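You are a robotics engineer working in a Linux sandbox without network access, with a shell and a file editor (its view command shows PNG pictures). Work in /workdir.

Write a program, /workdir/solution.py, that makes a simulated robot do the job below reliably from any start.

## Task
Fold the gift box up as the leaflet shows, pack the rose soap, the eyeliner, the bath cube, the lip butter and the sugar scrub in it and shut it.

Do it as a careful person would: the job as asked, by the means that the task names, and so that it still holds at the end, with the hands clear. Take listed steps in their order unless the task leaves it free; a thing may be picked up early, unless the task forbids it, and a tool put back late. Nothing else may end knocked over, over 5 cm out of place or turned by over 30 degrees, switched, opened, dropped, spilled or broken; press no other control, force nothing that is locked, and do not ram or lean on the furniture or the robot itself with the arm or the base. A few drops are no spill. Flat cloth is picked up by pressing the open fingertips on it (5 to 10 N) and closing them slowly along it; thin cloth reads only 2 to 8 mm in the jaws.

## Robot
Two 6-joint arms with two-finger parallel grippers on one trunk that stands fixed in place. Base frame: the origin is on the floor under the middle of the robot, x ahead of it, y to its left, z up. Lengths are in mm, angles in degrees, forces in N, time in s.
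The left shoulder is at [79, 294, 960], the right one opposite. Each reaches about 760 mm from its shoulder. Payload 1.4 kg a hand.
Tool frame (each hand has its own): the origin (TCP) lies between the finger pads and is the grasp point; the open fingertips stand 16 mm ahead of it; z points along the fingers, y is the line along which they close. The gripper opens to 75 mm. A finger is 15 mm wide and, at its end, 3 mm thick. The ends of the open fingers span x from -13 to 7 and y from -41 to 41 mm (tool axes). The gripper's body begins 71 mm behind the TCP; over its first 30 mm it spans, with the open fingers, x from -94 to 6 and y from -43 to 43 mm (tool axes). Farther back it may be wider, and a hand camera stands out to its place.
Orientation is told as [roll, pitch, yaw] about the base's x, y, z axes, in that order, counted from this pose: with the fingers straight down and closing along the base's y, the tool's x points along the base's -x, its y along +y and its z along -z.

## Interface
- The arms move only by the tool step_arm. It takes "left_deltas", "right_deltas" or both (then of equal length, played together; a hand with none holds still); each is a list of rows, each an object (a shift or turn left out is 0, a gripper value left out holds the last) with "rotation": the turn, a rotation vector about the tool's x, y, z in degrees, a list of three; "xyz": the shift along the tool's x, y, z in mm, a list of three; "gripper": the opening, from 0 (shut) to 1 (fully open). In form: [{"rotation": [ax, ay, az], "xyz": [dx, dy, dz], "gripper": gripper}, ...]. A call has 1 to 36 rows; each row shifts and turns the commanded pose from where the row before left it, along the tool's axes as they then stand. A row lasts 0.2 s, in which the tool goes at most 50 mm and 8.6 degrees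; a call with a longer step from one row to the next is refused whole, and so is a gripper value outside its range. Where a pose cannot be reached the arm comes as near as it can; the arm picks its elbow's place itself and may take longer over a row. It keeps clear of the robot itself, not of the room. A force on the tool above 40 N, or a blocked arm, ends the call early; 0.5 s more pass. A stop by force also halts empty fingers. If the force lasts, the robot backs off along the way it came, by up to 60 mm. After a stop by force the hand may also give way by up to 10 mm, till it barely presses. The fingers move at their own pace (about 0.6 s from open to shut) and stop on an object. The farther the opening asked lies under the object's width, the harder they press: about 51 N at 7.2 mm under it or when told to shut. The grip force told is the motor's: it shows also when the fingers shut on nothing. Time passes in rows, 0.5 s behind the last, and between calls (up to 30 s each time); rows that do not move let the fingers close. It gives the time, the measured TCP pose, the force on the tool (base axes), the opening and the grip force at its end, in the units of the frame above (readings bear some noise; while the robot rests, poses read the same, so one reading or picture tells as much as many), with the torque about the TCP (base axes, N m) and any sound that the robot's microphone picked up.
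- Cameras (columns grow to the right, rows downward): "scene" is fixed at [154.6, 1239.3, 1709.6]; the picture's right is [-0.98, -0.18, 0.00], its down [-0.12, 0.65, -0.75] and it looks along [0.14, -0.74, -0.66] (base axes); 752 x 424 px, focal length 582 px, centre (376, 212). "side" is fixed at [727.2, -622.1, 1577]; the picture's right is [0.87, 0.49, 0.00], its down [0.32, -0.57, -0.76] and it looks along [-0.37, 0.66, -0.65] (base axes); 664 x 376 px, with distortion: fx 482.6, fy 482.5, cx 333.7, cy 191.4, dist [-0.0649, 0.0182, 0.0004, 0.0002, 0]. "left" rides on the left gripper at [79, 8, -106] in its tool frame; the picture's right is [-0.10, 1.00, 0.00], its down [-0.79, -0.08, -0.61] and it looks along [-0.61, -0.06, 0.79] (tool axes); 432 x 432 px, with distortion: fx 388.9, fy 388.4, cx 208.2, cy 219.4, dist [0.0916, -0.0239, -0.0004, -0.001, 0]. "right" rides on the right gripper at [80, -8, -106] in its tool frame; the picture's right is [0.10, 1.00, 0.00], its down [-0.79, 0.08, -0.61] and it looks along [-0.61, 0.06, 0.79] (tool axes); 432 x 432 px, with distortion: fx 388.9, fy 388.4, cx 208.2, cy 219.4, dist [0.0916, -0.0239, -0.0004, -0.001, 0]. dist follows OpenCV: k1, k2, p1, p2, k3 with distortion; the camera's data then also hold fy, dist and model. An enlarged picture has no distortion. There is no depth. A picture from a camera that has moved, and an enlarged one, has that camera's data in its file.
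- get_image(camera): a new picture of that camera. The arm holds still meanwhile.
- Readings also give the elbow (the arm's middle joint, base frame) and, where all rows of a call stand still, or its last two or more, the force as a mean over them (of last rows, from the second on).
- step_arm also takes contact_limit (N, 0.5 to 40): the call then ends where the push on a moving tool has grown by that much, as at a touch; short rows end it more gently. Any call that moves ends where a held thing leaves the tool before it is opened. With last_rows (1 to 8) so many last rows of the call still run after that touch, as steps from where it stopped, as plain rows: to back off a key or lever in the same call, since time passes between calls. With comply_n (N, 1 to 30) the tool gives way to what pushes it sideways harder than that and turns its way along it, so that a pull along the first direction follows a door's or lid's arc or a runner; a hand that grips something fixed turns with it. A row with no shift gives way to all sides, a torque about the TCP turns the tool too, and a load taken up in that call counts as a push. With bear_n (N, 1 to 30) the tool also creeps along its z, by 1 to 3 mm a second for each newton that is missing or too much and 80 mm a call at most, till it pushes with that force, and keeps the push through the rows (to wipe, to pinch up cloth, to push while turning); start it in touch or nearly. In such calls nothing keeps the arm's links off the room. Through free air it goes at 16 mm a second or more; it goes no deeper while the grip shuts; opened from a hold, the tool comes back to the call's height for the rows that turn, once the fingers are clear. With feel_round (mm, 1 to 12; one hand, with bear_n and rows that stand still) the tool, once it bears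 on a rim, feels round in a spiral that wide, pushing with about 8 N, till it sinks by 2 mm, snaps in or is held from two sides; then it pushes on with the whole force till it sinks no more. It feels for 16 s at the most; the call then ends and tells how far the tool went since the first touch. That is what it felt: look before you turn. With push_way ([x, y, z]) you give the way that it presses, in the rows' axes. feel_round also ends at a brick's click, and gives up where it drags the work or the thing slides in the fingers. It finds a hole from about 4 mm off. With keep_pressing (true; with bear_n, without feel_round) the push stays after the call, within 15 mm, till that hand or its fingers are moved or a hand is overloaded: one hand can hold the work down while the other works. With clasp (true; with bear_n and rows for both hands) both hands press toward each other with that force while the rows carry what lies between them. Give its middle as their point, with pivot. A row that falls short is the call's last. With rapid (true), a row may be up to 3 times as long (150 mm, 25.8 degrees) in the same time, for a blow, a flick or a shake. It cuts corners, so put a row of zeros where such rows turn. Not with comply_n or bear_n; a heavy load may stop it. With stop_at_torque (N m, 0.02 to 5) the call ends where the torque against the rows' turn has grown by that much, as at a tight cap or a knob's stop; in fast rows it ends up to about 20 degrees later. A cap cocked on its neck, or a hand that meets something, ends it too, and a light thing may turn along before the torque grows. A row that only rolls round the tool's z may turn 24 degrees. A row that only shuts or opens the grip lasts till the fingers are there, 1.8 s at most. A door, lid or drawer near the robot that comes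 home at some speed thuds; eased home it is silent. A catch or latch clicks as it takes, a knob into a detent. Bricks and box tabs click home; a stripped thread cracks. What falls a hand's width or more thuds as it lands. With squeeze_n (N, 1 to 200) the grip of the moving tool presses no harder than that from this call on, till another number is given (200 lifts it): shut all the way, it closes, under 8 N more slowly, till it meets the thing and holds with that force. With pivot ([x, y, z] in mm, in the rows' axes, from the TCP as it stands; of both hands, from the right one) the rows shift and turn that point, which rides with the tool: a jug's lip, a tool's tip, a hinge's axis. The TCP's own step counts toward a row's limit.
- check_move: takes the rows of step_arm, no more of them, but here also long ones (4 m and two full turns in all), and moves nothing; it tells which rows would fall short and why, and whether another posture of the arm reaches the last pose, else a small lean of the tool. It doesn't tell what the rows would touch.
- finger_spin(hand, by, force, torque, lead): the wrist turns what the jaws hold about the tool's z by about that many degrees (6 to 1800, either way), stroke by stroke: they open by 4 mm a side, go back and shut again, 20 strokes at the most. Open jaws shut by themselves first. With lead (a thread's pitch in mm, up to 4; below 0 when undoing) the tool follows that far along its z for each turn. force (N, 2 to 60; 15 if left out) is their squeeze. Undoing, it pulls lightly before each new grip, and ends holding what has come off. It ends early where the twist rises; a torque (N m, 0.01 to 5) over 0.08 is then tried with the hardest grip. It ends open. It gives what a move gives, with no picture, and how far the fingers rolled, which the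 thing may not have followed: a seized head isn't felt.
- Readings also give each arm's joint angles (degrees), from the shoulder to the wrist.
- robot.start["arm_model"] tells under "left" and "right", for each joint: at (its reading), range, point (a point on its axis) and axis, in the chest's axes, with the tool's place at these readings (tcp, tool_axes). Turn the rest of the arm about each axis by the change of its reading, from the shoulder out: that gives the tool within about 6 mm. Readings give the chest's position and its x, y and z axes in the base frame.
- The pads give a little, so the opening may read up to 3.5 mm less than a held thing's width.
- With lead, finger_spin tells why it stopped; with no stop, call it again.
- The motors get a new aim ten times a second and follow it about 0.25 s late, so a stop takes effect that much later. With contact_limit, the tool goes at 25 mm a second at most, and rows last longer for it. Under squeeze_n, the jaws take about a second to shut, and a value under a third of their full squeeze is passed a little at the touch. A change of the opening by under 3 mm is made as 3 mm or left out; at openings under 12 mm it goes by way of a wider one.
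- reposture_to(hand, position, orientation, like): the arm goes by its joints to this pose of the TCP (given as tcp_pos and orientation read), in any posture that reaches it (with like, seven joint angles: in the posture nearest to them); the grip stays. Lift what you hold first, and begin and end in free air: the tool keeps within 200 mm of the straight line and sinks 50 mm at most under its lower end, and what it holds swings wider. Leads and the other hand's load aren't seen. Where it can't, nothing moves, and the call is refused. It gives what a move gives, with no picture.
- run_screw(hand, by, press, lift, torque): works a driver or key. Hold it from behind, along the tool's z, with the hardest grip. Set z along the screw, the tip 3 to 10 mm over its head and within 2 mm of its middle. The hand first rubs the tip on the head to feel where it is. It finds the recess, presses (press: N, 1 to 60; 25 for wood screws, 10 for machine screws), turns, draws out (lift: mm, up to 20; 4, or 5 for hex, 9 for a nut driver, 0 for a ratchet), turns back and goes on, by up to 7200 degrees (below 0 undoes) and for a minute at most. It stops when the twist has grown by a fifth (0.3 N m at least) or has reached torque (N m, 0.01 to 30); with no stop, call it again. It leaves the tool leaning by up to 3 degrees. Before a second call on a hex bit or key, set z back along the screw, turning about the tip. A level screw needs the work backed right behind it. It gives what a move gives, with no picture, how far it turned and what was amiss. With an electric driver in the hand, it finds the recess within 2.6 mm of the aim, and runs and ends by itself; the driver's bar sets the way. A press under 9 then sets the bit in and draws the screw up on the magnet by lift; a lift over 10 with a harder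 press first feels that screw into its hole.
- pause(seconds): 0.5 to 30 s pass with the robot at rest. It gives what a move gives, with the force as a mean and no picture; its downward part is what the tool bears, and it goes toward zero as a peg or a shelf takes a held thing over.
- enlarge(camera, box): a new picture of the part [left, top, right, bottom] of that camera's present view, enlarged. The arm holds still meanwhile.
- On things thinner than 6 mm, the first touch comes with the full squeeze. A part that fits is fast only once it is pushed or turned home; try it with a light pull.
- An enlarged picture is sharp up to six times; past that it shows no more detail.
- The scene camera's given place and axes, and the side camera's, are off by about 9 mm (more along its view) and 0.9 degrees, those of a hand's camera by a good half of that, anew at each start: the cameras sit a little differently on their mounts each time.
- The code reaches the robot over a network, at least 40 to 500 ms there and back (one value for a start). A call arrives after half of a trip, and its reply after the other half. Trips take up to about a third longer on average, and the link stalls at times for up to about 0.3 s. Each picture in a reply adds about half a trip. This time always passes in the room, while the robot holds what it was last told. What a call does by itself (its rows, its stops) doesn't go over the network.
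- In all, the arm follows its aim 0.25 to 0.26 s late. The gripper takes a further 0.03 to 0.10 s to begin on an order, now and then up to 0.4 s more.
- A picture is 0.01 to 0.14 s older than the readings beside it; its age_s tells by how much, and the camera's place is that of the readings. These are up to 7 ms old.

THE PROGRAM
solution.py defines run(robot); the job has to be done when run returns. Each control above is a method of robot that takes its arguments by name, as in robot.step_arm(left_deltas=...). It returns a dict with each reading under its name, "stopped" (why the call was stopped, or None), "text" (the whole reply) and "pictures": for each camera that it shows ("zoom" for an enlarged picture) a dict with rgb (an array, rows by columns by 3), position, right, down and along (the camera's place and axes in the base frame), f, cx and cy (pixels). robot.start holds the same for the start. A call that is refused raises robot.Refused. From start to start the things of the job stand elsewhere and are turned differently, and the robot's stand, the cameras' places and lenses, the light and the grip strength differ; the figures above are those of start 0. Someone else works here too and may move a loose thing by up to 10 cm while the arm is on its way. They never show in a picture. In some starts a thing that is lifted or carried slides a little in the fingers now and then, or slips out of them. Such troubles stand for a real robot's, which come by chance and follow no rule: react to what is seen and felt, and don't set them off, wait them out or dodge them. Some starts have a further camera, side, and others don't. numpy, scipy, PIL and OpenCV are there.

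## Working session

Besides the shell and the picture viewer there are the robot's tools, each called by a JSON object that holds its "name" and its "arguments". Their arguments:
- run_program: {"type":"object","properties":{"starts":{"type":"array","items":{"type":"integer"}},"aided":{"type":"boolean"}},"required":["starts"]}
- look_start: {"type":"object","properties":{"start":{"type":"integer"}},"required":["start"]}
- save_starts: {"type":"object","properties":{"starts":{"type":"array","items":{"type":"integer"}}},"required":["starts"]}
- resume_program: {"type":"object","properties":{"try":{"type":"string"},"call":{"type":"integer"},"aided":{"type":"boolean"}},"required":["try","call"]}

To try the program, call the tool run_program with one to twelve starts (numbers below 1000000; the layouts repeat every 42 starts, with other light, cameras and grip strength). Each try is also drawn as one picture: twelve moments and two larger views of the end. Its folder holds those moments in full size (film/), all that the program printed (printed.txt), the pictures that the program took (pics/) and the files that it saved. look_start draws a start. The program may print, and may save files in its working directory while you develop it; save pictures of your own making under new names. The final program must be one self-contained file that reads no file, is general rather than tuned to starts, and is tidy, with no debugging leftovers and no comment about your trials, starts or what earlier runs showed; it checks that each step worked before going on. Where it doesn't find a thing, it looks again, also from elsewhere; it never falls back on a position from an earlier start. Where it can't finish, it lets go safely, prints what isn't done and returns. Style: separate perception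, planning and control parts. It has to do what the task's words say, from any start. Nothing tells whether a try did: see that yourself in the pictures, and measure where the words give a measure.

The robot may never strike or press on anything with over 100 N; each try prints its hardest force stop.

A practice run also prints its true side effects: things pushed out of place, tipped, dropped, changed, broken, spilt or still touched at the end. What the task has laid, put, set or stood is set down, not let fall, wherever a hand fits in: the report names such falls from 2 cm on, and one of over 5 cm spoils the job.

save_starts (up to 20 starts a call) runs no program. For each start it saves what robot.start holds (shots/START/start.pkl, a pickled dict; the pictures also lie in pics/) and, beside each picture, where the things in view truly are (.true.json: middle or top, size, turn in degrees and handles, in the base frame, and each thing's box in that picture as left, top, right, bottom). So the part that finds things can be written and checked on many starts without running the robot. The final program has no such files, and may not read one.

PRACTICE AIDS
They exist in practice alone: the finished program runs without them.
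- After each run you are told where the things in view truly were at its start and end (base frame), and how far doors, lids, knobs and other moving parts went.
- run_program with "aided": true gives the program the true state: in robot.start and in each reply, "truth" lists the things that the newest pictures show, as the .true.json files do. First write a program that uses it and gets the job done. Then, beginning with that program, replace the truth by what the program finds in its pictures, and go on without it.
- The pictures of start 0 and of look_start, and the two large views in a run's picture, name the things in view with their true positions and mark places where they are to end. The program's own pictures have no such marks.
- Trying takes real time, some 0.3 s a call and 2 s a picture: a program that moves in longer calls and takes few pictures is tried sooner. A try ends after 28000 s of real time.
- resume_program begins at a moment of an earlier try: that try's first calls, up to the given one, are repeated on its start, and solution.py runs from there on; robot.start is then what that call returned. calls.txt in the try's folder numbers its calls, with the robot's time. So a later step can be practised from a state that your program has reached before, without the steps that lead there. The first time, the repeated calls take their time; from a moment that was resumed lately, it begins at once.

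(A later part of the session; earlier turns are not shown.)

```bash
cd /workdir; cat src/a_geometry.py src/b_robot.py src/c_box.py
```

```text
"""Fold the gift box, pack the five gifts and shut it.

The file has five parts: geometry, models (robot and box), perception, planning and control.
Lengths are in mm, angles in degrees, forces in N.
"""
import copy
import itertools
import re
from dataclasses import dataclass, field, replace

import cv2
import numpy as np
from scipy import linalg, ndimage, spatial

# ======================================================================================
# Geometry
# ======================================================================================

X, Y, UP = np.eye(3)
TABLE_Z = 740.0


def unit(v):
    v = np.asarray(v, float)
    return v / np.linalg.norm(v, axis=-1, keepdims=True)


def cross(a, b):
    return np.array([a[1] * b[2] - a[2] * b[1], a[2] * b[0] - a[0] * b[2], a[0] * b[1] - a[1] * b[0]])


def sind(angle):
    return np.sin(np.radians(angle))


def cosd(angle):
    return np.cos(np.radians(angle))


def wrap(angle, period=360.0):
    return (angle + period / 2) % period - period / 2


def turn(vector):
    """Rotation matrix of a rotation vector."""
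    return cv2.Rodrigues(np.radians(np.asarray(vector, float)))[0]


def turn_vector(rotation):
    return np.degrees(cv2.Rodrigues(np.ascontiguousarray(rotation))[0].ravel())


def heading(angle):
    return np.array([cosd(angle), sind(angle), 0.0])


def bearing(v):
    return np.degrees(np.arctan2(v[1], v[0]))


def flat(p, z=0.0):
    return np.array([p[0], p[1], z], float)


def polygon_planes(polygon):
    """Outward normals and offsets of the sides of a convex polygon."""
    polygon = np.asarray(polygon, float)
    step = np.roll(polygon, -1, 0) - polygon
    normals = unit(np.stack([step[:, 1], -step[:, 0]], 1))
    normals *= np.sign(((polygon - polygon.mean(0)) * normals).sum(1))[:, None]
    return normals, (normals * polygon).sum(1)


def sample_image(image, pixels):
    """Bilinear values of an image at pixel places of any shape."""
    places = np.asarray(pixels, np.float32).reshape(-1, 2)
    count = len(places)
    places = np.pad(places, ((0, -count % 1024 + 1024 * (count == 0)), (0, 0))).reshape(-1, 1024, 2)
    values = cv2.remap(image, places, None, cv2.INTER_LINEAR, borderMode=cv2.BORDER_REPLICATE)
    return values.reshape(-1, *image.shape[2:])[:count].reshape(np.shape(pixels)[:-1] + image.shape[2:])


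def grid(centre, reach, step):
    """All places within `reach` of a centre, `step` apart on each axis."""
    return np.array(list(itertools.product(*[c + s * np.arange(-round(r / s), round(r / s) + 1)
                                             for c, r, s in zip(centre, reach, step)])))


def put(points, places):
    """Points, given in a thing's own axes, for each of its places (x, y, yaw): places x points x 3."""
    places = np.asarray(places, float)[..., None, :]
    c, s = cosd(places[..., 2]), sind(places[..., 2])
    x, y, z = np.asarray(points, float).T
    return np.stack([places[..., 0] + c * x - s * y, places[..., 1] + s * x + c * y, z + 0 * c], -1)


def beyond_box(points, low, high):
    """Distance of points to an axis-parallel box, negative inside."""
    out = np.maximum(low - points, points - high)
    return np.linalg.norm(np.maximum(out, 0), axis=-1) + np.minimum(out.max(-1), 0)


@dataclass(frozen=True, eq=False)
class Pose:
    """A hand's pose: the point between its fingertips and its axes (z along the fingers, y across the jaws)."""
    point: np.ndarray
    axes: np.ndarray

    @classmethod
    def placing(cls, local, at, axes):
        """The pose that brings a point of the hand to a place."""
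        return cls(at - axes @ local, axes)

    def at(self, local):
        return self.point + self.axes @ local

    def shifted(self, shift):
        return Pose(self.point + shift, self.axes)

    def backed(self, distance):
        return self.shifted(-distance * self.axes[:, 2])

    def turned(self, vector, about):
        rotation = turn(vector)
        return Pose(about + rotation @ (self.point - about), rotation @ self.axes)

    def gap(self, other):
        """Distance and angle to another pose."""
        return np.linalg.norm(other.point - self.point), np.linalg.norm(turn_vector(self.axes.T @ other.axes))

    def toward(self, other, share):
        return Pose(self.point + share * (other.point - self.point),
                    self.axes @ turn(share * turn_vector(self.axes.T @ other.axes)))


def hand_axes(across, tilt=0.0, lean=0.0, flip=1):
    """Axes of a hand that points down and closes along `across`.

    `tilt` swings the wrist away from `across`, `lean` swings it toward the hand's camera,
    and `flip` (1 or -1) picks the side on which the camera stands.
    """
    y = flip * across
    upright = np.stack([cross(y, -UP), y, -UP], 1)
    return turn(cross(across, UP) * tilt) @ upright @ turn(-Y * lean)


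@dataclass(frozen=True, eq=False)
class Camera:
    """A pinhole camera; the columns of `axes` are its right, down and along directions."""
    position: np.ndarray
    axes: np.ndarray
    focal: np.ndarray
    centre: np.ndarray
    dist: np.ndarray
    size: np.ndarray

    @classmethod
    def of(cls, picture):
        axes = np.stack([picture[k] for k in ("right", "down", "along")], 1).astype(float)
        u, _, vt = np.linalg.svd(axes)
        return cls(np.array(picture["position"], float), u @ vt,
                   np.array([picture["f"], picture.get("fy", picture["f"])], float),
                   np.array([picture["cx"], picture["cy"]], float),
                   np.array(picture.get("dist", np.zeros(5)), float),
                   np.array(picture["rgb"].shape[1::-1]))

    def placed(self, position, axes):
        return replace(self, position=position, axes=axes)

    def nudged(self, change):
        """The camera shifted and turned by six numbers in its own axes."""
        return self.placed(self.position + self.axes @ change[:3], self.axes @ turn(change[3:]))

    def depth(self, points):
        return (points - self.position) @ self.axes[:, 2]

    def project(self, points):
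        local = (points - self.position) @ self.axes
        xy = local[..., :2] / np.maximum(local[..., 2:], 1.0)
        if self.dist.any():
            k1, k2, p1, p2, k3 = self.dist
            x, y = xy[..., 0], xy[..., 1]
            r2 = np.minimum(x * x + y * y, 1.5)
            gain = 1 + r2 * (k1 + r2 * (k2 + r2 * k3))
            xy = np.stack([x * gain + 2 * p1 * x * y + p2 * (r2 + 2 * x * x),
                           y * gain + p1 * (r2 + 2 * y * y) + 2 * p2 * x * y], -1)
        return xy * self.focal + self.centre

    def rays(self, pixels):
        pixels = np.asarray(pixels, float)
        matrix = np.array([[self.focal[0], 0, self.centre[0]], [0, self.focal[1], self.centre[1]], [0, 0, 1]])
        xy = cv2.undistortPoints(pixels.reshape(-1, 1, 2), matrix, self.dist).reshape(pixels.shape)
        return np.concatenate([xy, np.ones_like(xy[..., :1])], -1) @ self.axes.T

    def on_level(self, pixels, z):
        rays = self.rays(pixels)
        return self.position + rays * ((z - self.position[2]) / np.minimum(rays[..., 2:], -1e-3))

    def frame(self, points, border):
        """The part of the picture (left, top, right, bottom) around some points."""
        pixels = self.project(points)
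        return np.clip([pixels.min(0) - border, pixels.max(0) + border], 0, self.size - 1).astype(int).ravel().tolist()

    def shows(self, pixels, border=2.0):
        return ((pixels > border) & (pixels < self.size - 1 - border)).all(-1)


# ======================================================================================
# Models: the robot
# ======================================================================================
# An arm is described in its zero posture, with the upper arm upright and the hand pointing ahead.

SIGN = {"left": 1, "right": -1}
OTHER = {"left": "right", "right": "left"}
JAWS = 75.0
TIP_AHEAD = 16.0
ZERO_JOINTS = np.array([0.0, 0.0, 90.0, 0.0, 90.0, 0.0])
JOINT_LOW = np.array([-148.0, -88.0, 22.0, -88.0, 2.0, -118.0])
JOINT_HIGH = np.array([173.0, 118.0, 175.0, 88.0, 178.0, 118.0])
JOINT_POINTS = np.array([[60, 0, -40.9], [80, 0, 0], [80, 0, 264], [325, 0, 324], [399, 0, 363.5], [434.3, 0, 324]])
JOINT_AXES = {side: np.array([[0, 0, -s], Y, Y, Y, [0, 0, s], [-s, 0, 0]], float) for side, s in SIGN.items()}
ZERO_HAND = Pose(np.array([565.3 + TIP_AHEAD, 0.0, 280.0]), np.array([[0.0, 0, 1], [0, 1, 0], [-1, 0, 0]]))
SHOULDER = {side: np.array([60.0, 300.0 * s, 960.0]) for side, s in SIGN.items()}
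LENS = {side: np.array([79.5, 8.0 * s, -122.0]) for side, s in SIGN.items()}
LENS_ALONG = {side: unit([-0.61, -0.06 * s, 0.79]) for side, s in SIGN.items()}
MASSES = ((1, (80, 0, 132), 1.3), (2, (200, 0, 320), 1.0), (3, (380, 0, 350), 0.46), (4, (420, 0, 324), 0.35),
          (5, (495, 0, 322), 1.1))
MOTOR_GIVE = np.degrees(1 / np.array([300.0, 350.0, 300.0, 20.0, 10.0, 13.0]))  # degrees for each N m
GEAR_GIVE = np.array([0.12, 0.04, 0.07, 0.45, 0.57, 0.31])  # the part that the readings don't show
_SPIN = {side: np.array([np.cross(np.eye(3), a) for a in axes]) for side, axes in JOINT_AXES.items()}


def link_frames(side, joints):
    """Rotation and origin of the six links, for one posture or many."""
    joints = np.asarray(joints, float)
    angles = np.radians(joints - ZERO_JOINTS)[..., None, None]
    turns = np.eye(3) + np.sin(angles) * _SPIN[side] + (1 - np.cos(angles)) * (_SPIN[side] @ _SPIN[side])
    rotation, origin = np.eye(3), SHOULDER[side] * [0, 1, 1]
    rotations, origins = [], []
    for i, point in enumerate(JOINT_POINTS):
        turned = rotation @ turns[..., i, :, :]
        rotation, origin = turned, origin + (rotation - turned) @ point
        rotations.append(rotation)
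        origins.append(origin)
    return np.stack(rotations, -3), np.stack(origins, -2)


def hand_pose(side, joints):
    rotations, origins = link_frames(side, joints)
    return Pose(origins[5] + rotations[5] @ ZERO_HAND.point, rotations[5] @ ZERO_HAND.axes)


def joint_lines(side, joints):
    """Axis of each joint and a point on it."""
    rotations, origins = link_frames(side, joints)
    return (np.einsum("nij,nj->ni", rotations, JOINT_AXES[side]),
            origins + np.einsum("nij,nj->ni", rotations, JOINT_POINTS))


def joint_torques(side, joints, force, at):
    axes, points = joint_lines(side, joints)
    return (axes * np.cross(at - points, force)).sum(1) / 1000


def sag(side, joints):
    """How far the joints give under the arm's own weight."""
    rotations, origins = link_frames(side, joints)
    return GEAR_GIVE * sum(joint_torques(side, joints, -9.81 * mass * UP, origins[link] + rotations[link] @ centre)
                           * (np.arange(6) <= link) for link, centre, mass in MASSES)


def solve_joints(side, pose):
    """The joint angles for a pose; beyond the arm's reach they lie outside their range."""
    upper, fore, crook = 264.0, np.hypot(245, 60), np.degrees(np.arctan2(60, 245))
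    wrist = pose.at([-44.0, 0.0, -166.3 - TIP_AHEAD]) - SHOULDER[side]
    yaw = bearing(wrist)
    m = turn(-UP * yaw) @ pose.axes @ ZERO_HAND.axes.T
    pitch = np.degrees(np.arctan2(-m[2, 0], m[0, 0]))
    swing = np.degrees(np.arcsin(np.clip(m[1, 0], -1, 1)))
    roll = np.degrees(np.arctan2(-m[1, 2], m[1, 1]))
    ahead, up = np.hypot(wrist[0], wrist[1]) - 20 - 74 * cosd(pitch), wrist[2] + 74 * sind(pitch)
    span = np.clip(np.hypot(ahead, up), 20, upper + fore - 0.01)
    shoulder = np.degrees(np.arctan2(ahead, up) - np.arccos((upper**2 + span**2 - fore**2) / (2 * upper * span)))
    elbow = 180 + crook - np.degrees(np.arccos((upper**2 + fore**2 - span**2) / (2 * upper * fore)))
    elbow -= (np.hypot(ahead, up) - span) / 4
    s = SIGN[side]
    return np.array([-s * yaw, shoulder, elbow, pitch - shoulder - elbow + 90, 90 + s * swing, -s * roll])


def joint_room(joints):
    """How far the tightest joint is from its limit."""
    return np.minimum(joints - JOINT_LOW, JOINT_HIGH - joints).min(-1)


def _spheres():
    """Rows of link, centre, radius, jaw (-1, 1, or 0 for none) and part."""
    rows = [(0, (60, 0, -55), 48), (1, (80, 0, 0), 55), *[(1, (80, 0, z), 40) for z in (70, 130, 190)],
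            (2, (80, 0, 264), 58), (2, (125, 0, 315), 48), *[(2, (x, 0, 324), 36) for x in (185, 230, 275)],
            (3, (325, 0, 324), 48), (3, (360, 0, 360), 38), (3, (399, 0, 392), 45), (4, (408, 0, 324), 40)]
    rows = [(link, centre, radius, 0, 0 if link < 2 else 1) for link, centre, radius in rows]
    body = [((-44, 0, -132), 33), ((85, 0, -128), 25), ((52, 0, -130), 13), ((22, 0, -128), 14)]
    body += [((x, y, -103), 20) for x in (-76, -44, -12) for y in (-26, 0, 26)]
    rows += [(5, ZERO_HAND.at(centre), radius, 0, 2) for centre, radius in body]
    for jaw in (-1, 1):
        for depth, radius, places in ((3, 3, (4, -4)), (14, 4, (3, -6, -14)), (28, 5, (2, -8, -17, -26)),
                                      (44, 7, (0, -12, -24, -37)), (62, 11, (-3, -19, -35, -52)),
                                      (80, 13, (-8, -32, -56, -80))):
            rows += [(5, ZERO_HAND.at([x, jaw * (radius - 1), -depth]), radius, jaw, 4 if depth < 70 else 3)
                     for x in places]
    return [np.array(column) for column in zip(*rows)]


SPHERE_LINK, SPHERE_CENTRE, RADII, SPHERE_JAW, SPHERE_PART = _spheres()
UPPER_ARM, HAND, FINGERS = SPHERE_PART == 0, SPHERE_PART >= 2, SPHERE_PART == 4


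def arm_spheres(side, joints, opening):
    """Centres of the spheres that cover an arm, for one posture or many."""
    rotations, origins = link_frames(side, joints)
    centres = SPHERE_CENTRE + (np.asarray(opening, float)[..., None] * SPHERE_JAW / 2)[..., None] * Y
    return origins[..., SPHERE_LINK, :] + (rotations[..., SPHERE_LINK, :, :] @ centres[..., None])[..., 0]


class ArmModel:
    """An arm as it truly is. Its errors: shift (3) and tilt (2) of its foot, and an offset for each joint.

    Postures are given as the motors read them.
    """
    USUAL_SAG = np.array([0.0, 0.35, 0.45, 0.15, 0.0, 0.0])

    def __init__(self, side, errors):
        self.side, self.offsets = side, errors[5:11]
        self.tilt = turn(flat(errors[3:5]))
        self.shift = errors[:3] + SHOULDER[side] - self.tilt @ SHOULDER[side]

    def _placed(self, points):
        return points @ self.tilt.T + self.shift

    def _joints(self, posture):
        return posture + self.offsets + sag(self.side, posture)

    def pose(self, posture):
        pose = hand_pose(self.side, self._joints(posture))
        return Pose(self._placed(pose.point), self.tilt @ pose.axes)

    def spheres(self, postures, opening):
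        return self._placed(arm_spheres(self.side, postures + self.offsets + self.USUAL_SAG, opening))

    def twists(self, posture):
        """The twist (turn, shift) by which each error moves the hand."""
        axes, points = joint_lines(self.side, self._joints(posture))
        lines = [(X, SHOULDER[self.side]), (Y, SHOULDER[self.side]), *zip(axes @ self.tilt.T, self._placed(points))]
        return [[0, 0, 0, *axis] for axis in np.eye(3)] + [np.radians([*axis, *cross(at, axis)]) for axis, at in lines]

    def posture(self, pose, exact=False):
        joints = solve_joints(self.side, Pose((pose.point - self.shift) @ self.tilt, self.tilt.T @ pose.axes))
        return joints - self.offsets - (sag(self.side, joints) if exact else self.USUAL_SAG)

    def give(self, posture, force, contact):
        """How far beyond a posture the motors must aim so that a point of the hand presses with a force."""
        if not np.any(force):
            return np.zeros(6)
        return (MOTOR_GIVE + GEAR_GIVE) * joint_torques(self.side, posture, force, hand_pose(self.side, posture).at(contact))

    def stiffness(self, posture):
        """Force for each mm by which the fingertips are aimed under a level that they rest on."""
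        torques = np.array([joint_torques(self.side, posture, axis, hand_pose(self.side, posture).point) for axis in np.eye(3)])
        return np.linalg.inv(1000 * torques * np.radians(MOTOR_GIVE + GEAR_GIVE) @ torques.T)[2, 2]


def beyond_trunk(points):
    """Distance to the plate that carries the arms and to the mast on it."""
    plate = beyond_box(points, np.array([-45.0, -450, 850]), np.array([165.0, 450, 893]))
    return np.minimum(plate, np.hypot(points[..., 0] + 50, points[..., 1]) - 45)


# ======================================================================================
# Models: the box
# ======================================================================================
# The flat blank has the axes u (to the box's right) and v (to its back); w is across the card.

CARD = 3.0
FLOOR_Z = TABLE_Z + CARD


@dataclass(frozen=True, eq=False)
class Panel:
    """A convex panel. Its first side is the crease to its parent; `cut` lists its cut edges as polylines."""
    parent: str
    hinge: tuple
    outward: tuple
    outline: tuple
    cut: tuple

    def mirrored(self, parent):
        def flip(points):
            return tuple((-u, v) for u, v in points)
        return Panel(parent, *flip((self.hinge, self.outward)), flip(self.outline), tuple(map(flip, self.cut)))


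def _panels():
    def both(*lines):
        return lines + tuple(tuple((-u, v) for u, v in line) for line in lines)

    def trapezium(a, b):
        return ((-a[0], a[1]), a, b, (-b[0], b[1]))

    def ear(s):
        rim = ((132.7, 84.6 * s), (132.7, 123.5 * s), (122.4, 143.5 * s), (84.4, 143.5 * s), (84.4, 84.6 * s))
        return Panel("right side", (108.0, 83.2 * s), (0, s), ((84.4, 83.2 * s), (132.7, 83.2 * s)) + rim[1:-1], (rim,))

    wing = ((77.6, 145.7), (85.9, 147.7), (94.7, 153.3), (104.6, 164.0), (113.3, 177.8), (122.2, 195.8),
            (122.2, 278.6), (77.6, 296.3))
    right = {
        "side": Panel("base", (81.5, 0.0), (1, 0), ((81.5, -84.6), (81.5, 84.6), (134.6, 84.6), (134.6, -84.6)),
                      (((134.6, -84.6), (134.6, 84.6)),)),
        "front ear": ear(-1), "back ear": ear(1),
        "wing": Panel("lid", (76.8, 237.0), (1, 0), wing[-1:] + wing[:-1], (wing,))}
    panels = {
        "base": Panel(None, (0.0, 0.0), (0, 1), trapezium((81.5, -86.5), (81.5, 86.5)), ()),
        "front": Panel("base", (0.0, -86.5), (0, -1), trapezium((82.8, -86.5), (82.8, -141.0)),
                       both(((82.8, -88.0), (82.8, -141.0)))),
        "top": Panel("front", (0.0, -139.5), (0, -1), trapezium((79.0, -139.5), (79.0, -146.3)), ()),
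        "inner": Panel("top", (0.0, -146.3), (0, -1), trapezium((79.0, -146.3), (76.0, -197.4)),
                       both(((79.0, -146.3), (76.0, -197.4), (63.0, -197.4)), ((60.1, -200.5), (29.5, -200.5)))
                       + (((26.0, -197.4), (-26.0, -197.4)),)),
        "back": Panel("base", (0.0, 86.5), (0, 1), trapezium((81.7, 86.5), (81.7, 139.8)),
                      both(((81.7, 88.0), (81.7, 139.8)))),
        "lid": Panel("back", (0.0, 139.5), (0, 1), trapezium((77.4, 139.5), (77.4, 302.4)), ()),
        "tuck": Panel("lid", (0.0, 302.4), (0, 1), trapezium((72.1, 302.4), (60.5, 347.3)),
                      (((72.1, 304.0), (60.5, 347.3), (-60.5, 347.3), (-72.1, 304.0)),))}
    for name, panel in right.items():
        panels["right " + name] = panel
        panels["left " + name] = panel.mirrored(panel.parent.replace("right", "left"))
    return panels


PANELS = _panels()
NAMES = list(PANELS)
INDEX = {name: i for i, name in enumerate(NAMES)}
SLOTS = [((s * 26.8, -81.7), (s * 62.5, -81.7), (s * 62.5, -78.0), (s * 26.8, -78.0)) for s in (1, -1)]
_PLANES = [polygon_planes(panel.outline) for panel in PANELS.values()]
SIDE_NORMALS = np.array([np.resize(n, (8, 2)) for n, _ in _PLANES])
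SIDE_OFFSETS = np.array([np.resize(d, 8) for _, d in _PLANES])


class Box:
    """The box's state: x, y and yaw of its base, then the angle of each crease."""

    def __init__(self, values):
        self.values = np.array(values, float)
        self.axes = turn(UP * self.values[2])
        self.centre = flat(self.values, TABLE_Z + CARD / 2)
        rotations, origins = [self.axes], [self.centre]
        for name, angle in zip(NAMES[1:], self.values[3:]):
            panel = PANELS[name]
            rotation, origin = rotations[INDEX[panel.parent]], origins[INDEX[panel.parent]]
            hinge = flat(panel.hinge)
            bent = rotation @ turn([panel.outward[1] * angle, -panel.outward[0] * angle, 0])
            rotations.append(bent)
            origins.append(origin + (rotation - bent) @ hinge)
        self.rotations, self.origins = np.array(rotations), np.array(origins)

    @classmethod
    def blank(cls, x, y, yaw):
        return cls([x, y, yaw] + [0] * (len(NAMES) - 1))

    @staticmethod
    def slot(name):
        return 2 + INDEX[name]

    def __getitem__(self, name):
        return self.values[self.slot(name)]

    @property
    def place(self):
        return self.values[:3]

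    def moved(self, place):
        return Box(np.concatenate([place, self.values[3:]]))

    def bent(self, angles):
        values = self.values.copy()
        for name, angle in angles.items():
            values[self.slot(name)] = angle
        return Box(values)

    def at(self, u, v, height=0.0):
        """A point in the base's axes, at a height over the table."""
        return flat(self.centre + self.axes @ [u, v, 0], TABLE_Z + height)

    def local(self, points):
        return (points - flat(self.centre, TABLE_Z)) @ self.axes

    def holds(self, place):
        """Whether a place lies on the box's floor."""
        return np.abs(self.local(flat(place))[:2]).max() < 78

    def on(self, name, u, v, w=0.0):
        """Where a point of the flat blank is now."""
        return self.origins[INDEX[name]] + self.rotations[INDEX[name]] @ [u, v, w]

    def carry(self, owners, points):
        return self.origins[owners] + np.einsum("nij,nj->ni", self.rotations[owners], points)

    def in_panels(self, points):
        """Points in the axes of each panel: panels x points x 3."""
        return (points[None] - self.origins[:, None]) @ self.rotations

    @staticmethod
    def beyond_outline(local):
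        """How far points, given for each panel, lie outside its outline."""
        return (local[..., :2] @ SIDE_NORMALS.transpose(0, 2, 1) - SIDE_OFFSETS[:, None]).max(-1)

    def distances(self, points):
        """Distance of points to each panel: panels x points."""
        local = self.in_panels(points)
        return np.hypot(np.maximum(self.beyond_outline(local), 0), local[..., 2]) - CARD / 2

    def crossings(self, eye, points, slack=0.0):
        """Where the rays from `eye` through points meet each panel, in mm behind the points (inf: not at all)."""
        start = self.in_panels(eye[None])
        way = self.in_panels(points) - start
        share = -start[..., 2] / np.where(np.abs(way[..., 2]) < 1e-6, 1e-6, way[..., 2])
        hit = (self.beyond_outline(start + way * share[..., None]) < slack) & (share > 0)
        return np.where(hit, (share - 1) * np.linalg.norm(points - eye, axis=1), np.inf)

    def corners(self, names=NAMES):
        return np.array([self.on(name, u, v) for name in names for u, v in PANELS[name].outline])


# ======================================================================================
# Models: the other things on the table
# ======================================================================================

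LEAFLET_SLOPE = np.array([cosd(60), 0.0, sind(60)])
LEAFLET = np.array([TABLE_Z * UP + s * 203 * Y + h * 293 * LEAFLET_SLOPE for s, h in ((-1, 0), (1, 0), (1, 1), (-1, 1))])


def beyond_leaflet(points, place):
    """Distance to the wedge that the leaflet's stand fills."""
    local = (points - flat(place, TABLE_Z)) @ turn(UP * place[2])
    depth, width, _ = LEAFLET[2]
    return np.max([local @ cross(LEAFLET_SLOPE, Y), local[..., 0] - depth - 15, np.abs(local[..., 1]) - width], 0)


@dataclass(eq=False)
class Gift:
    """A gift: its size and range of hues (none for black), and once it is found its place (x, y, yaw) and level."""
    name: str
    size: tuple
    round: bool
    hues: tuple
    place: np.ndarray = None
    level: float = TABLE_Z

    @property
    def radius(self):
        return self.size[0] / 2 if self.round else np.hypot(*self.size[:2]) / 2

    @property
    def period(self):
        return 90 if self.size[0] < 1.2 * self.size[1] else 180

    @property
    def middle(self):
        return flat(self.place, self.level + self.size[2] / 2)

    def found(self, place, level):
        """Take a new place; of the turns that look alike, the one nearest to the last is kept."""
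        if self.place is not None:
            place = flat(place, self.place[2] + (0 if self.round else wrap(place[2] - self.place[2], self.period)))
        self.place, self.level = place, level

    def rim(self):
        """Points around its foot and the outward directions there, in its own axes."""
        if self.round:
            outward = np.array([heading(angle) for angle in range(0, 360, 15)])
            return outward * self.radius, outward
        outward = np.repeat([X, Y, -X, -Y], 6, 0)
        along = np.cross(UP, outward) * np.tile(np.linspace(-0.8, 0.8, 6), 4)[:, None]
        return (outward + along) * self.size / 2, outward

    def distance(self, points):
        local = (points - flat(self.place, self.level)) @ turn(UP * self.place[2])
        if self.round:
            local = np.stack([np.hypot(local[..., 0], local[..., 1]), 0 * local[..., 0], local[..., 2]], -1)
        high = np.multiply(self.size, [0.5, 0.5, 1])
        return beyond_box(local, high * [-1, -1, 0], high)


def all_gifts():
    return [Gift("rose soap", (60, 40, 20), False, (315, 361)), Gift("eyeliner", (75, 20, 18), False, None),
            Gift("bath cube", (40, 36, 20), False, (85, 197)), Gift("lip butter", (38, 38, 19), True, (33, 70)),
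            Gift("sugar scrub", (42, 42, 20), True, (200, 232))]
```

```bash
cd /workdir; cat src/d_views.py src/e_belief.py
```

```text
# ======================================================================================
# Perception: pictures
# ======================================================================================

FINGER_CORNERS = np.array([[9, -2, 3], [9, 5, 3], [-9, -2, 3], [-9, 5, 3], [9, 29, -62], [-58, -2, -54], [-96, -2, -78],
                           [-96, 24, -78], [9, -2, -80], [9, 30, -80]], float)
FINGERTIP = np.array([7.0, 1.5, 0.0])
PINK = np.array([1, -2, 1], np.float32)


def between(values, low, high, soft):
    """1 well inside a range, 0 well outside it."""
    return np.clip(np.minimum(values - low, high - values) / soft + 0.5, 0, 1)


class View:
    """A picture with what the robot's joints and jaws read when it was taken."""

    def __init__(self, name, picture, postures, openings):
        self.name, self.told, self.postures, self.openings = name, Camera.of(picture), postures, openings
        if name in SIGN:
            hand = hand_pose(name, postures[name])
            self.mount = Pose((self.told.position - hand.point) @ hand.axes, hand.axes.T @ self.told.axes)
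        self.rgb = cv2.GaussianBlur(picture["rgb"].astype(np.float32), (0, 0), 0.8)
        self.tone = np.ascontiguousarray(self.rgb[..., 2])
        glare = np.clip((self.tone - 205) / 50, 0, 1) * (self.rgb[..., 0] > 242)
        self.pinkness = cv2.blur(np.log(self.rgb + 8) @ PINK + 0.2 * glare * (self.rgb[..., 1] < 0.93 * self.tone), (3, 3))
        relative = (self.rgb + 8) / cv2.GaussianBlur(self.rgb + 8, (0, 0), 4)
        self.detail = np.dstack([relative @ PINK, relative[..., 1]])
        self.free = np.ones_like(self.tone)

    def camera(self, errors):
        """The camera as it truly stands, and the twist (turn, shift) by which each error moves it.

        A camera has six errors of its mount: shift and turn. A hand's camera has its arm's errors before these.
        """
        camera, twists = self.told, []
        if self.name in SIGN:
            model, posture = ArmModel(self.name, errors), self.postures[self.name]
            pose = model.pose(posture)
            camera, twists = camera.placed(pose.at(self.mount.point), pose.axes @ self.mount.axes), model.twists(posture)
        camera = camera.nudged(errors[-6:])
        twists += [[0, 0, 0, *axis] for axis in camera.axes.T]
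        twists += [np.radians([*axis, *cross(camera.position, axis)]) for axis in camera.axes.T]
        return camera, np.array(twists)

    def moved(self, postures):
        """The view that this hand's camera would have with the arms in other postures, for planning."""
        view = copy.copy(self)
        view.postures = postures
        return view

    def mask_robot(self, camera, models):
        """Mark the pixels that the robot may cover."""
        self.free = np.ones_like(self.tone)
        for side, model in models.items():
            if side == self.name:
                pose = model.pose(self.postures[side])
                for jaw in (-1, 1):
                    corners = (FINGER_CORNERS + Y * self.openings[side] / 2) * [1, jaw, 1] @ pose.axes.T + pose.point
                    outline = cv2.convexHull(camera.project(corners).astype(np.int32))
                    cv2.fillConvexPoly(self.free, outline, 0)
                    cv2.polylines(self.free, [outline], True, 0, 8)
                self.free[-int(0.2 * camera.size[1]):] = 0
                continue
            centres = model.spheres(self.postures[side], self.openings[side])
            for pixel, depth, radius in zip(camera.project(centres), camera.depth(centres), RADII):
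                if depth > 40:
                    cv2.circle(self.free, pixel.astype(int), int((radius + 10) * camera.focal[0] / depth), 0, -1)

    def usable(self, camera, pixels):
        return camera.shows(pixels) & (sample_image(self.free, pixels) > 0.99)

    def contrast(self, edges, pixels, normals, shifts):
        """How well the picture shows some edges when they are shifted along their normals: about 1 where it does."""
        places = pixels[:, None] + shifts[..., None] * normals[:, None]
        taps = np.array([[s * normals + t * normals[:, ::-1] * [1, -1] for t in (-2.5, 0, 2.5)] for s in (-1.3, 1.3)])
        before, after = sample_image(self.detail, places + taps[..., None, :]).mean(1)
        weights = np.stack([5 * (edges.kind != SHADE), edges.shade * np.choose(edges.kind, (2, 0, 3))], 1)
        card = between(sample_image(self.pinkness, places - 3.5 * normals[:, None]), 0.3, np.inf, 0.14)
        return ((before - after) * weights[:, None]).sum(-1) * card

    def fingertip(self, pixel):
        """The end of a finger that stands dark against the card near a pixel, or None."""
        left, top = np.maximum(np.round(pixel).astype(int) - 28, 0)
        tone, pinkness = (image[top:top + 56, left:left + 56] for image in (self.tone, self.pinkness))
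        card = (pinkness > 0.33) & (tone > 75)
        if not card[:4].all() or card[:40, [0, -1]].mean() < 0.9:
            return None
        level = (np.median(tone[:4]) + tone.min()) / 2
        count, labels = cv2.connectedComponents((tone < level).astype(np.uint8))
        rows, columns = np.nonzero(labels)
        if count != 2 or not 6 < rows.min() < 44:
            return None
        end = rows < rows.min() + 4
        return np.array([left + columns[end].mean(), top + rows.min() - 0.5])


def rim_points(corners, inset, count=14):
    """Pairs of points just inside and just outside a convex outline."""
    inside, outside = [], []
    for a, b in zip(corners, np.roll(corners, -1, 0)):
        along, inward = unit(b - a), corners.mean(0) - a
        inward = unit(inward - along * (inward @ along))
        points = a + np.outer((np.arange(count) + 0.5) / count, b - a)
        inside.append(points + inset * inward)
        outside.append(points - inset * inward)
    return np.vstack(inside), np.vstack(outside)


def outline_scores(view, camera, image, inside, outside, places, cap=1.0):
    """For each place of a rigid thing, how much higher the image is inside its outline than outside: -1 to 1."""
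    a, b = (camera.project(put(points, places)) for points in (inside, outside))
    step = np.clip((sample_image(image, a) - sample_image(image, b)) / cap, -1, 1)
    return (step * view.usable(camera, a) * view.usable(camera, b)).mean(1)


def _edge_samples():
    """Rows of panel, point, outward direction and crease (0 for a cut edge), every 6 mm along all edges."""
    rows = []

    def add(name, line, outward_of, crease=0):
        for a, b in zip(map(flat, line), map(flat, line[1:])):
            outward = unit(cross(b - a, UP))
            outward *= np.sign(outward @ outward_of(a))
            count = max(1, round(np.linalg.norm(b - a) / 6))
            rows.extend((INDEX[name], a + (b - a) * (i + 0.5) / count, outward, crease) for i in range(count))

    for name, panel in PANELS.items():
        middle = flat(np.mean(panel.outline, 0))
        for line in panel.cut:
            add(name, line, lambda point: point - middle)
        if panel.parent:
            add(name, panel.outline[:2], lambda point: -flat(panel.outward), INDEX[name])
            add(panel.parent, panel.outline[:2], lambda point: flat(panel.outward), INDEX[name])
    for slot in SLOTS:
        add("base", slot + slot[:1], lambda point: flat(np.mean(slot, 0)) - point)
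    return [np.array(column) for column in zip(*rows)]


EDGE_PANEL, EDGE_POINT, EDGE_OUTWARD, EDGE_CREASE = _edge_samples()
BELOW = np.eye(len(NAMES), dtype=bool)  # BELOW[a, b]: panel b moves with the crease of panel a
for _name in NAMES[1:]:
    BELOW[:, INDEX[_name]] |= BELOW[:, INDEX[PANELS[_name].parent]]
OUTLINE, CUT_FACE, SHADE = range(3)


@dataclass
class Edges:
    """Places where a camera should see a face of the card end: against the room, at a cut face, or against a darker face.

    The less a face looks upward, the darker it is; `shade` tells by how much the far side of an edge is darker.
    """
    panel: np.ndarray
    points: np.ndarray
    away: np.ndarray
    kind: np.ndarray
    shade: np.ndarray
    cut: np.ndarray

    @classmethod
    def of(cls, box, eye, panels=None):
        chosen = slice(None) if panels is None else panels[EDGE_PANEL]
        panel, cut = EDGE_PANEL[chosen], EDGE_CREASE[chosen] == 0
        inner = np.sign(box.in_panels(eye[None])[:, :, 2])
        faces = box.rotations[:, :, 2] * inner
        outward, face = np.einsum("nij,nj->ni", box.rotations[panel], EDGE_OUTWARD[chosen]), faces[panel]
        mitre = np.tan(np.radians(np.r_[0, np.clip(box.values[3:], 0, 110)] / 2))[EDGE_CREASE[chosen], None] * CARD / 2
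        middle = box.carry(panel, EDGE_POINT[chosen]) - outward * mitre * np.where(inner[panel] > 0, 1, -0.4)
        sight = unit(eye - middle)
        facing, cut_seen = (face * sight).sum(1), (outward * sight).sum(1) * cut
        away = unit(outward * facing[:, None] - face * (outward * sight).sum(1, keepdims=True) + 1e-9)
        near, far = middle + face * CARD / 2, middle - face * CARD / 2
        within = box.crossings(eye, near - 1.2 * away)
        beyond = box.crossings(eye, np.where(cut_seen[:, None] > 0, far, near) + away * (2.5 - cut[:, None]))
        open_air, gap = np.isinf(beyond.min(0)), beyond.min(0)
        shown = (within.argmin(0) == panel) & np.isfinite(within.min(0)) & ((gap > 0) | ~cut & (gap > -12))
        behind = np.where(open_air, 0, faces[beyond.argmin(0), 2].clip(0))
        shade, slot, strip = face[:, 2].clip(0) - behind, cut & (panel == 0), cut_seen > 0.35
        kind = np.select([slot, open_air, strip], [SHADE, OUTLINE, CUT_FACE], SHADE)
        shade = np.select([slot, strip], [1, face[:, 2].clip(0)], shade)
        first = shown & ((kind != SHADE) | (np.where(cut, np.abs(shade), shade) > 0.3))
        second = strip & ~slot & ~open_air & (gap > 1) & (box.crossings(eye, middle + outward).min(0) > -2)
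        parts = ((panel, panel), (near, far), (away, -away), (kind, 0 * kind + CUT_FACE), (shade, behind), (cut, cut))
        return cls(*[np.concatenate([a[first], b[second]]) for a, b in parts])

    def only(self, keep):
        return Edges(*[values[keep] for values in vars(self).values()])

    def seen(self, view, camera):
        """The edges that lie in the picture, their pixels and normals there, and how far they move there for each mm."""
        pixels = camera.project(self.points)
        keep = view.usable(camera, pixels) & (camera.depth(self.points) > 40)
        edges = self.only(keep)
        slopes = (camera.project(edges.points[:, None] + np.eye(3)) - pixels[keep, None]).transpose(0, 2, 1)
        normals = unit(np.einsum("nij,nj->ni", slopes, edges.away) + 1e-9)
        return edges, pixels[keep], normals, np.einsum("ni,nij->nj", normals, slopes)


def box_twists(box):
    """The twist by which each of the box's values moves the panels below it."""
    twists = [[0, 0, 0, *X], [0, 0, 0, *Y], np.radians([*UP, *cross(box.centre, UP)])]
    for name in NAMES[1:]:
        panel = PANELS[name]
        axis = box.rotations[INDEX[name]] @ cross(flat(panel.outward), UP)
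        twists.append(np.radians([*axis, *cross(box.on(name, *panel.hinge), axis)]))
    return np.array(twists)


def twist_slopes(points, gradients, twists):
    """Change of measurements with given gradients when their points are moved by each twist."""
    return np.hstack([np.cross(points, gradients), gradients]) @ twists.T


# ======================================================================================
# Perception: one estimate of the box and of the errors of arms and cameras
# ======================================================================================

MOUNT_SPREAD, MOUNT_PLAY = [2.5, 3.5, 5.5, 0.4, 0.4, 0.4], [0.15, 0.15, 0.15, 0.02, 0.02, 0.02]
ARM_SPREAD = [7.0, 5.0, 2.5, 0.45, 0.7, 0.6, 0.8, 0.8, 2.6, 1.3, 2.8] + MOUNT_SPREAD
ARM_PLAY = np.array([0.1, 0.1, 0.1, 0.01, 0.01, 0.1, 0.04, 0.04, 0.1, 0.1, 0.06] + MOUNT_PLAY)
FIXED_SPREAD = [6.0, 6.0, 10.0, 0.7, 0.7, 0.7]
FIXED_PLAY = np.array([0.3, 0.3, 0.5, 0.02, 0.02, 0.02])
BOX_VALUES = 2 + len(NAMES)
_ENDS = np.cumsum([0, BOX_VALUES] + 2 * [len(ARM_SPREAD)] + 2 * [len(FIXED_SPREAD)])
BLOCKS = {name: slice(*_ENDS[i:i + 2]) for i, name in enumerate(("box", "left", "right", "scene", "side"))}
EDGE_STEP = 0.3
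GOOD_FIT = 0.6
DOUBT = 6.0
SWEEPS = {name: np.arange(-14 if "ear" in name else 0, 126, 2.0) for name in NAMES[1:] if name != "top"}
SWEEPS.update(front=np.arange(0, 100, 1.5), back=np.arange(0, 95, 0.8), lid=np.arange(-10, 96, 0.8))


class Belief:
    """Mean and covariance, refined with each picture by fitting the box's edges."""

    def __init__(self):
        spread = [200, 200, 40] + [0.2] * (BOX_VALUES - 3) + 2 * ARM_SPREAD + 2 * FIXED_SPREAD
        self.mean, self.covariance = np.zeros(len(spread)), np.diag(np.square(spread))
        self.evidence, self.support = {}, {}

    @property
    def box(self):
        return Box(self.mean[:BOX_VALUES])

    def spread(self, name):
        return np.sqrt(self.covariance[Box.slot(name), Box.slot(name)])

    def model(self, side):
        return ArmModel(side, self.mean[BLOCKS[side]])

    def camera(self, view):
        return view.camera(self.mean[BLOCKS[view.name]])[0]

    def mask(self, view):
        view.mask_robot(self.camera(view), {side: self.model(side) for side in SIGN})

    def loosen(self, slots, spreads):
        self.covariance[slots, slots] += np.square(spreads)

    def expect_place(self, place, shift, yaw):
        self.mean[:3] = place
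        self.loosen([0, 1, 2], [shift, shift, yaw])

    def expect_angle(self, name, angle, spread):
        slot = Box.slot(name)
        self.mean[slot] = angle
        self.covariance[slot], self.covariance[:, slot] = 0, 0
        self.loosen(slot, spread)
        self.evidence[name], self.support[name] = 0, 0

    def expect(self, angles=None):
        """Allow for what a hand's work may have done to the box; `angles` gives mean and spread for some creases."""
        self.expect_place(self.box.place, 8, 3)
        self.evidence, self.support = {}, {}
        self.loosen(np.arange(3, BOX_VALUES), np.where(self.mean[3:BOX_VALUES] > 8, 0.7, 0.3))
        for name, (angle, spread) in (angles or {}).items():
            self.expect_angle(name, angle, spread)

    def find_blank(self, view):
        """Search the whole table for the flat blank; tells how well it was found."""
        self.mask(view)
        camera = self.camera(view)
        points, outward = outline_of(Box.blank(0, 0, 0), UP * 1e5, None, 3)
        place, score = np.array([430.0, 200, 0]), 0
        for inset, reach, step in ((22, (240, 360, 180), (30, 30, 9)), (8, (32, 32, 9), (8, 8, 3))):
            places = grid(place, reach, step)
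            scores = card_scores(view, camera, points, inset * outward, places)
            place, score = places[scores.argmax()], scores.max()
        self.mean[:3] = place
        return score

    def update(self, view, reach=0.0):
        """Fit a picture; gives the share of the expected edges that it shows. A poor fit changes nothing.

        The box is first searched for, as far as the doubt about it goes and `reach` beyond.
        """
        self.mask(view)
        block, play = BLOCKS[view.name], ARM_PLAY if view.name in SIGN else FIXED_PLAY
        size, known = len(self.mean), copy.deepcopy(self)
        state = np.concatenate([self.mean, 0 * play])
        state[:3] = self._search_place(view, reach)
        share = 0.0
        for radius in (12, 8, 5, None, 5, 3.5, 3, 3):
            camera, twists = view.camera(state[block] + state[size:])
            box = Box(state[:BOX_VALUES])
            if radius is None:
                state[:BOX_VALUES] = known._search_angles(view, camera, box).values
                continue
            prior = np.concatenate([known.mean, 0 * play])
            weights = linalg.block_diag(np.linalg.inv(known.covariance), np.diag(play**-2))
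            edges, pixels, normals, gradients = Edges.of(box, camera.position, known.sure_panels()).seen(view, camera)
            if len(pixels) < 15:
                return 0.0
            offsets, found = self._nearest_steps(view, edges, pixels, normals, radius)
            slopes = np.zeros((len(offsets), len(state)))
            slopes[:, :BOX_VALUES] = twist_slopes(edges.points, gradients, box_twists(box))
            slopes[:, 3:BOX_VALUES] *= BELOW[1:, edges.panel].T
            slopes[:, block] = slopes[:, size:] = -twist_slopes(edges.points, gradients, twists)
            noise = np.hypot(max(radius / 5, 0.6), np.linalg.norm(gradients, axis=1) * np.where(edges.cut, 0.55 - 0.3 * edges.shade, 0.9))
            tips = self._fingertip_terms(view, camera, twists, state)
            step = np.zeros_like(state)
            for _ in range(5):
                misfit = (offsets - slopes @ step) / noise
                trust = found / (1 + (misfit / 1.5)**2)**2 / noise**2 / 5
                information = weights + slopes.T @ (slopes * trust[:, None]) + tips[0]
                step = np.linalg.solve(information, slopes.T @ (trust * offsets) + tips[1] + weights @ (prior - state))
            state += step
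            if radius <= 5:
                share = np.mean(found & (np.abs(misfit) < 2.5)) + 1e-6
        if share > GOOD_FIT:
            self.evidence, self.support = known.evidence, known.support
            self.mean, self.covariance = state[:size], np.linalg.inv(information)[:size, :size]
        return share

    def promise(self, view):
        """How much a view would tell: the gain in information, and more if it shows panels that are in doubt."""
        block, box = BLOCKS[view.name], self.box
        camera, twists = view.camera(self.mean[block])
        self.mask(view)
        edges, _, _, gradients = Edges.of(box, camera.position).seen(view, camera)
        moving = twist_slopes(edges.points, gradients, box_twists(box))
        moving[:, 3:] *= BELOW[1:, edges.panel].T
        slopes = np.hstack([moving, -twist_slopes(edges.points, gradients, twists)]) / 2
        slots = np.r_[BLOCKS["box"], block]
        play = np.diag(np.r_[np.zeros(BOX_VALUES), ARM_PLAY if view.name in SIGN else FIXED_PLAY]**2)
        gain = np.linalg.slogdet(np.eye(len(slots)) + slopes.T @ slopes @ (self.covariance[np.ix_(slots, slots)] + play))[1]
        gain -= np.linalg.slogdet(np.eye(len(slots)) + slopes.T @ slopes @ play)[1]
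        telling = (np.abs(moving[:, 3:]) > 0.25)[edges.cut].sum(0)
        return gain / 2 + 2 * np.tanh(telling / 20)[self.doubts()[3:] > 2].sum()

    def doubts(self):
        """The spread of the box's values, as far as it doesn't come from the errors of arms and cameras."""
        return np.sqrt(np.diag(np.linalg.inv(np.linalg.inv(self.covariance)[:BOX_VALUES, :BOX_VALUES])))

    def sure_panels(self, given=None):
        doubtful = np.array([False] + [self.spread(name) > DOUBT and name != given for name in NAMES[1:]])
        return ~BELOW[doubtful].any(0)

    @staticmethod
    def _nearest_steps(view, edges, pixels, normals, radius):
        shifts = np.arange(-radius - 1, radius + 1.1, 0.5)
        contrast = view.contrast(edges, pixels, normals, shifts[None])
        best = np.clip((contrast * np.exp(-0.5 * (shifts / radius)**2)).argmax(1), 1, len(shifts) - 2)
        before, peak, after = (contrast[np.arange(len(best)), best + k] for k in (-1, 0, 1))
        fine = np.clip(0.5 * (before - after) / np.minimum(before - 2 * peak + after, -1e-6), -1, 1)
        return shifts[best] + 0.5 * fine + 0.2, peak > EDGE_STEP

    def _fingertip_terms(self, view, camera, twists, state):
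        """What the fingertips in a hand's own picture tell about its camera's mount."""
        information, pull = np.zeros((len(state), len(state))), np.zeros(len(state))
        if view.name in SIGN and view.openings[view.name] > JAWS - 3:
            block = BLOCKS[view.name]
            pose = ArmModel(view.name, state[block] + state[len(self.mean):]).pose(view.postures[view.name])
            for jaw in (-1, 1):
                tip = pose.at((FINGERTIP + Y * view.openings[view.name] / 2) * [1, jaw, 1])
                pixel = camera.project(tip)
                found = view.fingertip(pixel)
                if found is not None:
                    slopes = np.zeros((2, len(state)))
                    gradients = (camera.project(tip + np.eye(3)) - pixel).T
                    slopes[:, block.stop - 6:block.stop] = -twist_slopes(tip, gradients, twists[-6:])
                    trust = 0.2 / (1 + np.sum((found - pixel)**2) / 100)
                    information += trust * slopes.T @ slopes
                    pull += trust * slopes.T @ (found - pixel)
        return information, pull

    def _search_place(self, view, reach):
        camera, twists = view.camera(self.mean[BLOCKS[view.name]])
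        box = self.box
        edges, _, _, gradients = Edges.of(box, camera.position, self.sure_panels()).seen(view, camera)
        if np.sum(edges.kind == OUTLINE) < 15:
            return box.place
        slopes = np.zeros((len(gradients), len(self.mean)))
        slopes[:, :3] = twist_slopes(edges.points, gradients, box_twists(box)[:3])
        slopes[:, BLOCKS[view.name]] = -twist_slopes(edges.points, gradients, twists)
        doubt = np.sqrt(((slopes @ self.covariance) * slopes).sum(1)) / np.linalg.norm(gradients, axis=1)
        reach = min(reach + 2.5 * np.percentile(doubt, 80), 130)
        points, outward = outline_of(box, camera.position, self.sure_panels(), 2)
        place = box.place
        while reach > 3:
            step = max(reach / 6, 2)
            places = grid(place, (reach, reach, min(reach / 3.5, 25)), (step, step, step / 2.5))
            scores = card_scores(view, camera, points, (0.5 * step + 1.5) * outward, places)
            place = places[(scores * (1 - 0.1 * np.linalg.norm((places - place)[:, :2], axis=1) / reach)).argmax()]
            reach = 1.5 * step if step > 2 else 0
        return place

    def _search_angles(self, view, camera, box):
        """Try each crease that is in doubt through its range, and take the angle once the pictures so far agree on one.

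        A crease also comes into doubt when the pictures lack its panel's edges.
        """
        for name, angles in SWEEPS.items():
            if not self.sure_panels()[INDEX[PANELS[name].parent]]:
                continue
            if self.spread(name) <= DOUBT:
                self.support[name] = self.support.get(name, 0) + edge_support(view, camera, box, np.array(NAMES) == name)
                if self.support[name] > -6:
                    continue
                self.expect_angle(name, box[name], 15)
            panels = self.sure_panels(name)
            self.evidence[name] = self.evidence.get(name, 0) + np.array(
                [edge_support(view, camera, box.bent({name: angle}), panels, BELOW[INDEX[name]]) for angle in angles])
            whole, own = self.evidence[name].T
            scores = whole - np.minimum(((angles - box[name]) / self.spread(name))**2, 5)
            likely = scores > scores.max() - 4
            if own[scores.argmax()] > 4 and np.ptp(np.flatnonzero(likely)) < 11:
                angle = np.average(angles, weights=np.exp(scores - scores.max()) * likely)
                self.expect_angle(name, angle, 2.5 * (angles[1] - angles[0]))
                box = box.bent({name: angle})
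        return box


def outline_of(box, eye, panels, stride):
    """Points on the box's outline against the room, and the directions out of it, in the box's own axes."""
    edges = Edges.of(box, eye, panels)
    edges = edges.only(np.flatnonzero(edges.kind == OUTLINE)[::stride])
    return box.local(edges.points) + UP * TABLE_Z, edges.away @ box.axes


def card_scores(view, camera, points, outward, places):
    return outline_scores(view, camera, view.pinkness.clip(0.2, 0.5), points - outward, points + outward, places, 0.25)


def edge_support(view, camera, box, panels, part=None):
    """How many more of the edges of some panels a picture shows than it lacks."""
    edges, pixels, normals, gradients = Edges.of(box, camera.position, panels).seen(view, camera)
    shifts = np.outer(0.7 + 1.2 * np.linalg.norm(gradients, axis=1), np.linspace(-1, 1, 5))
    shown = np.clip(view.contrast(edges, pixels, normals, shifts).max(1) / (2 * EDGE_STEP), 0, 1) - 0.55
    return shown.sum() if part is None else (shown.sum(), shown[part[edges.panel]].sum())
```

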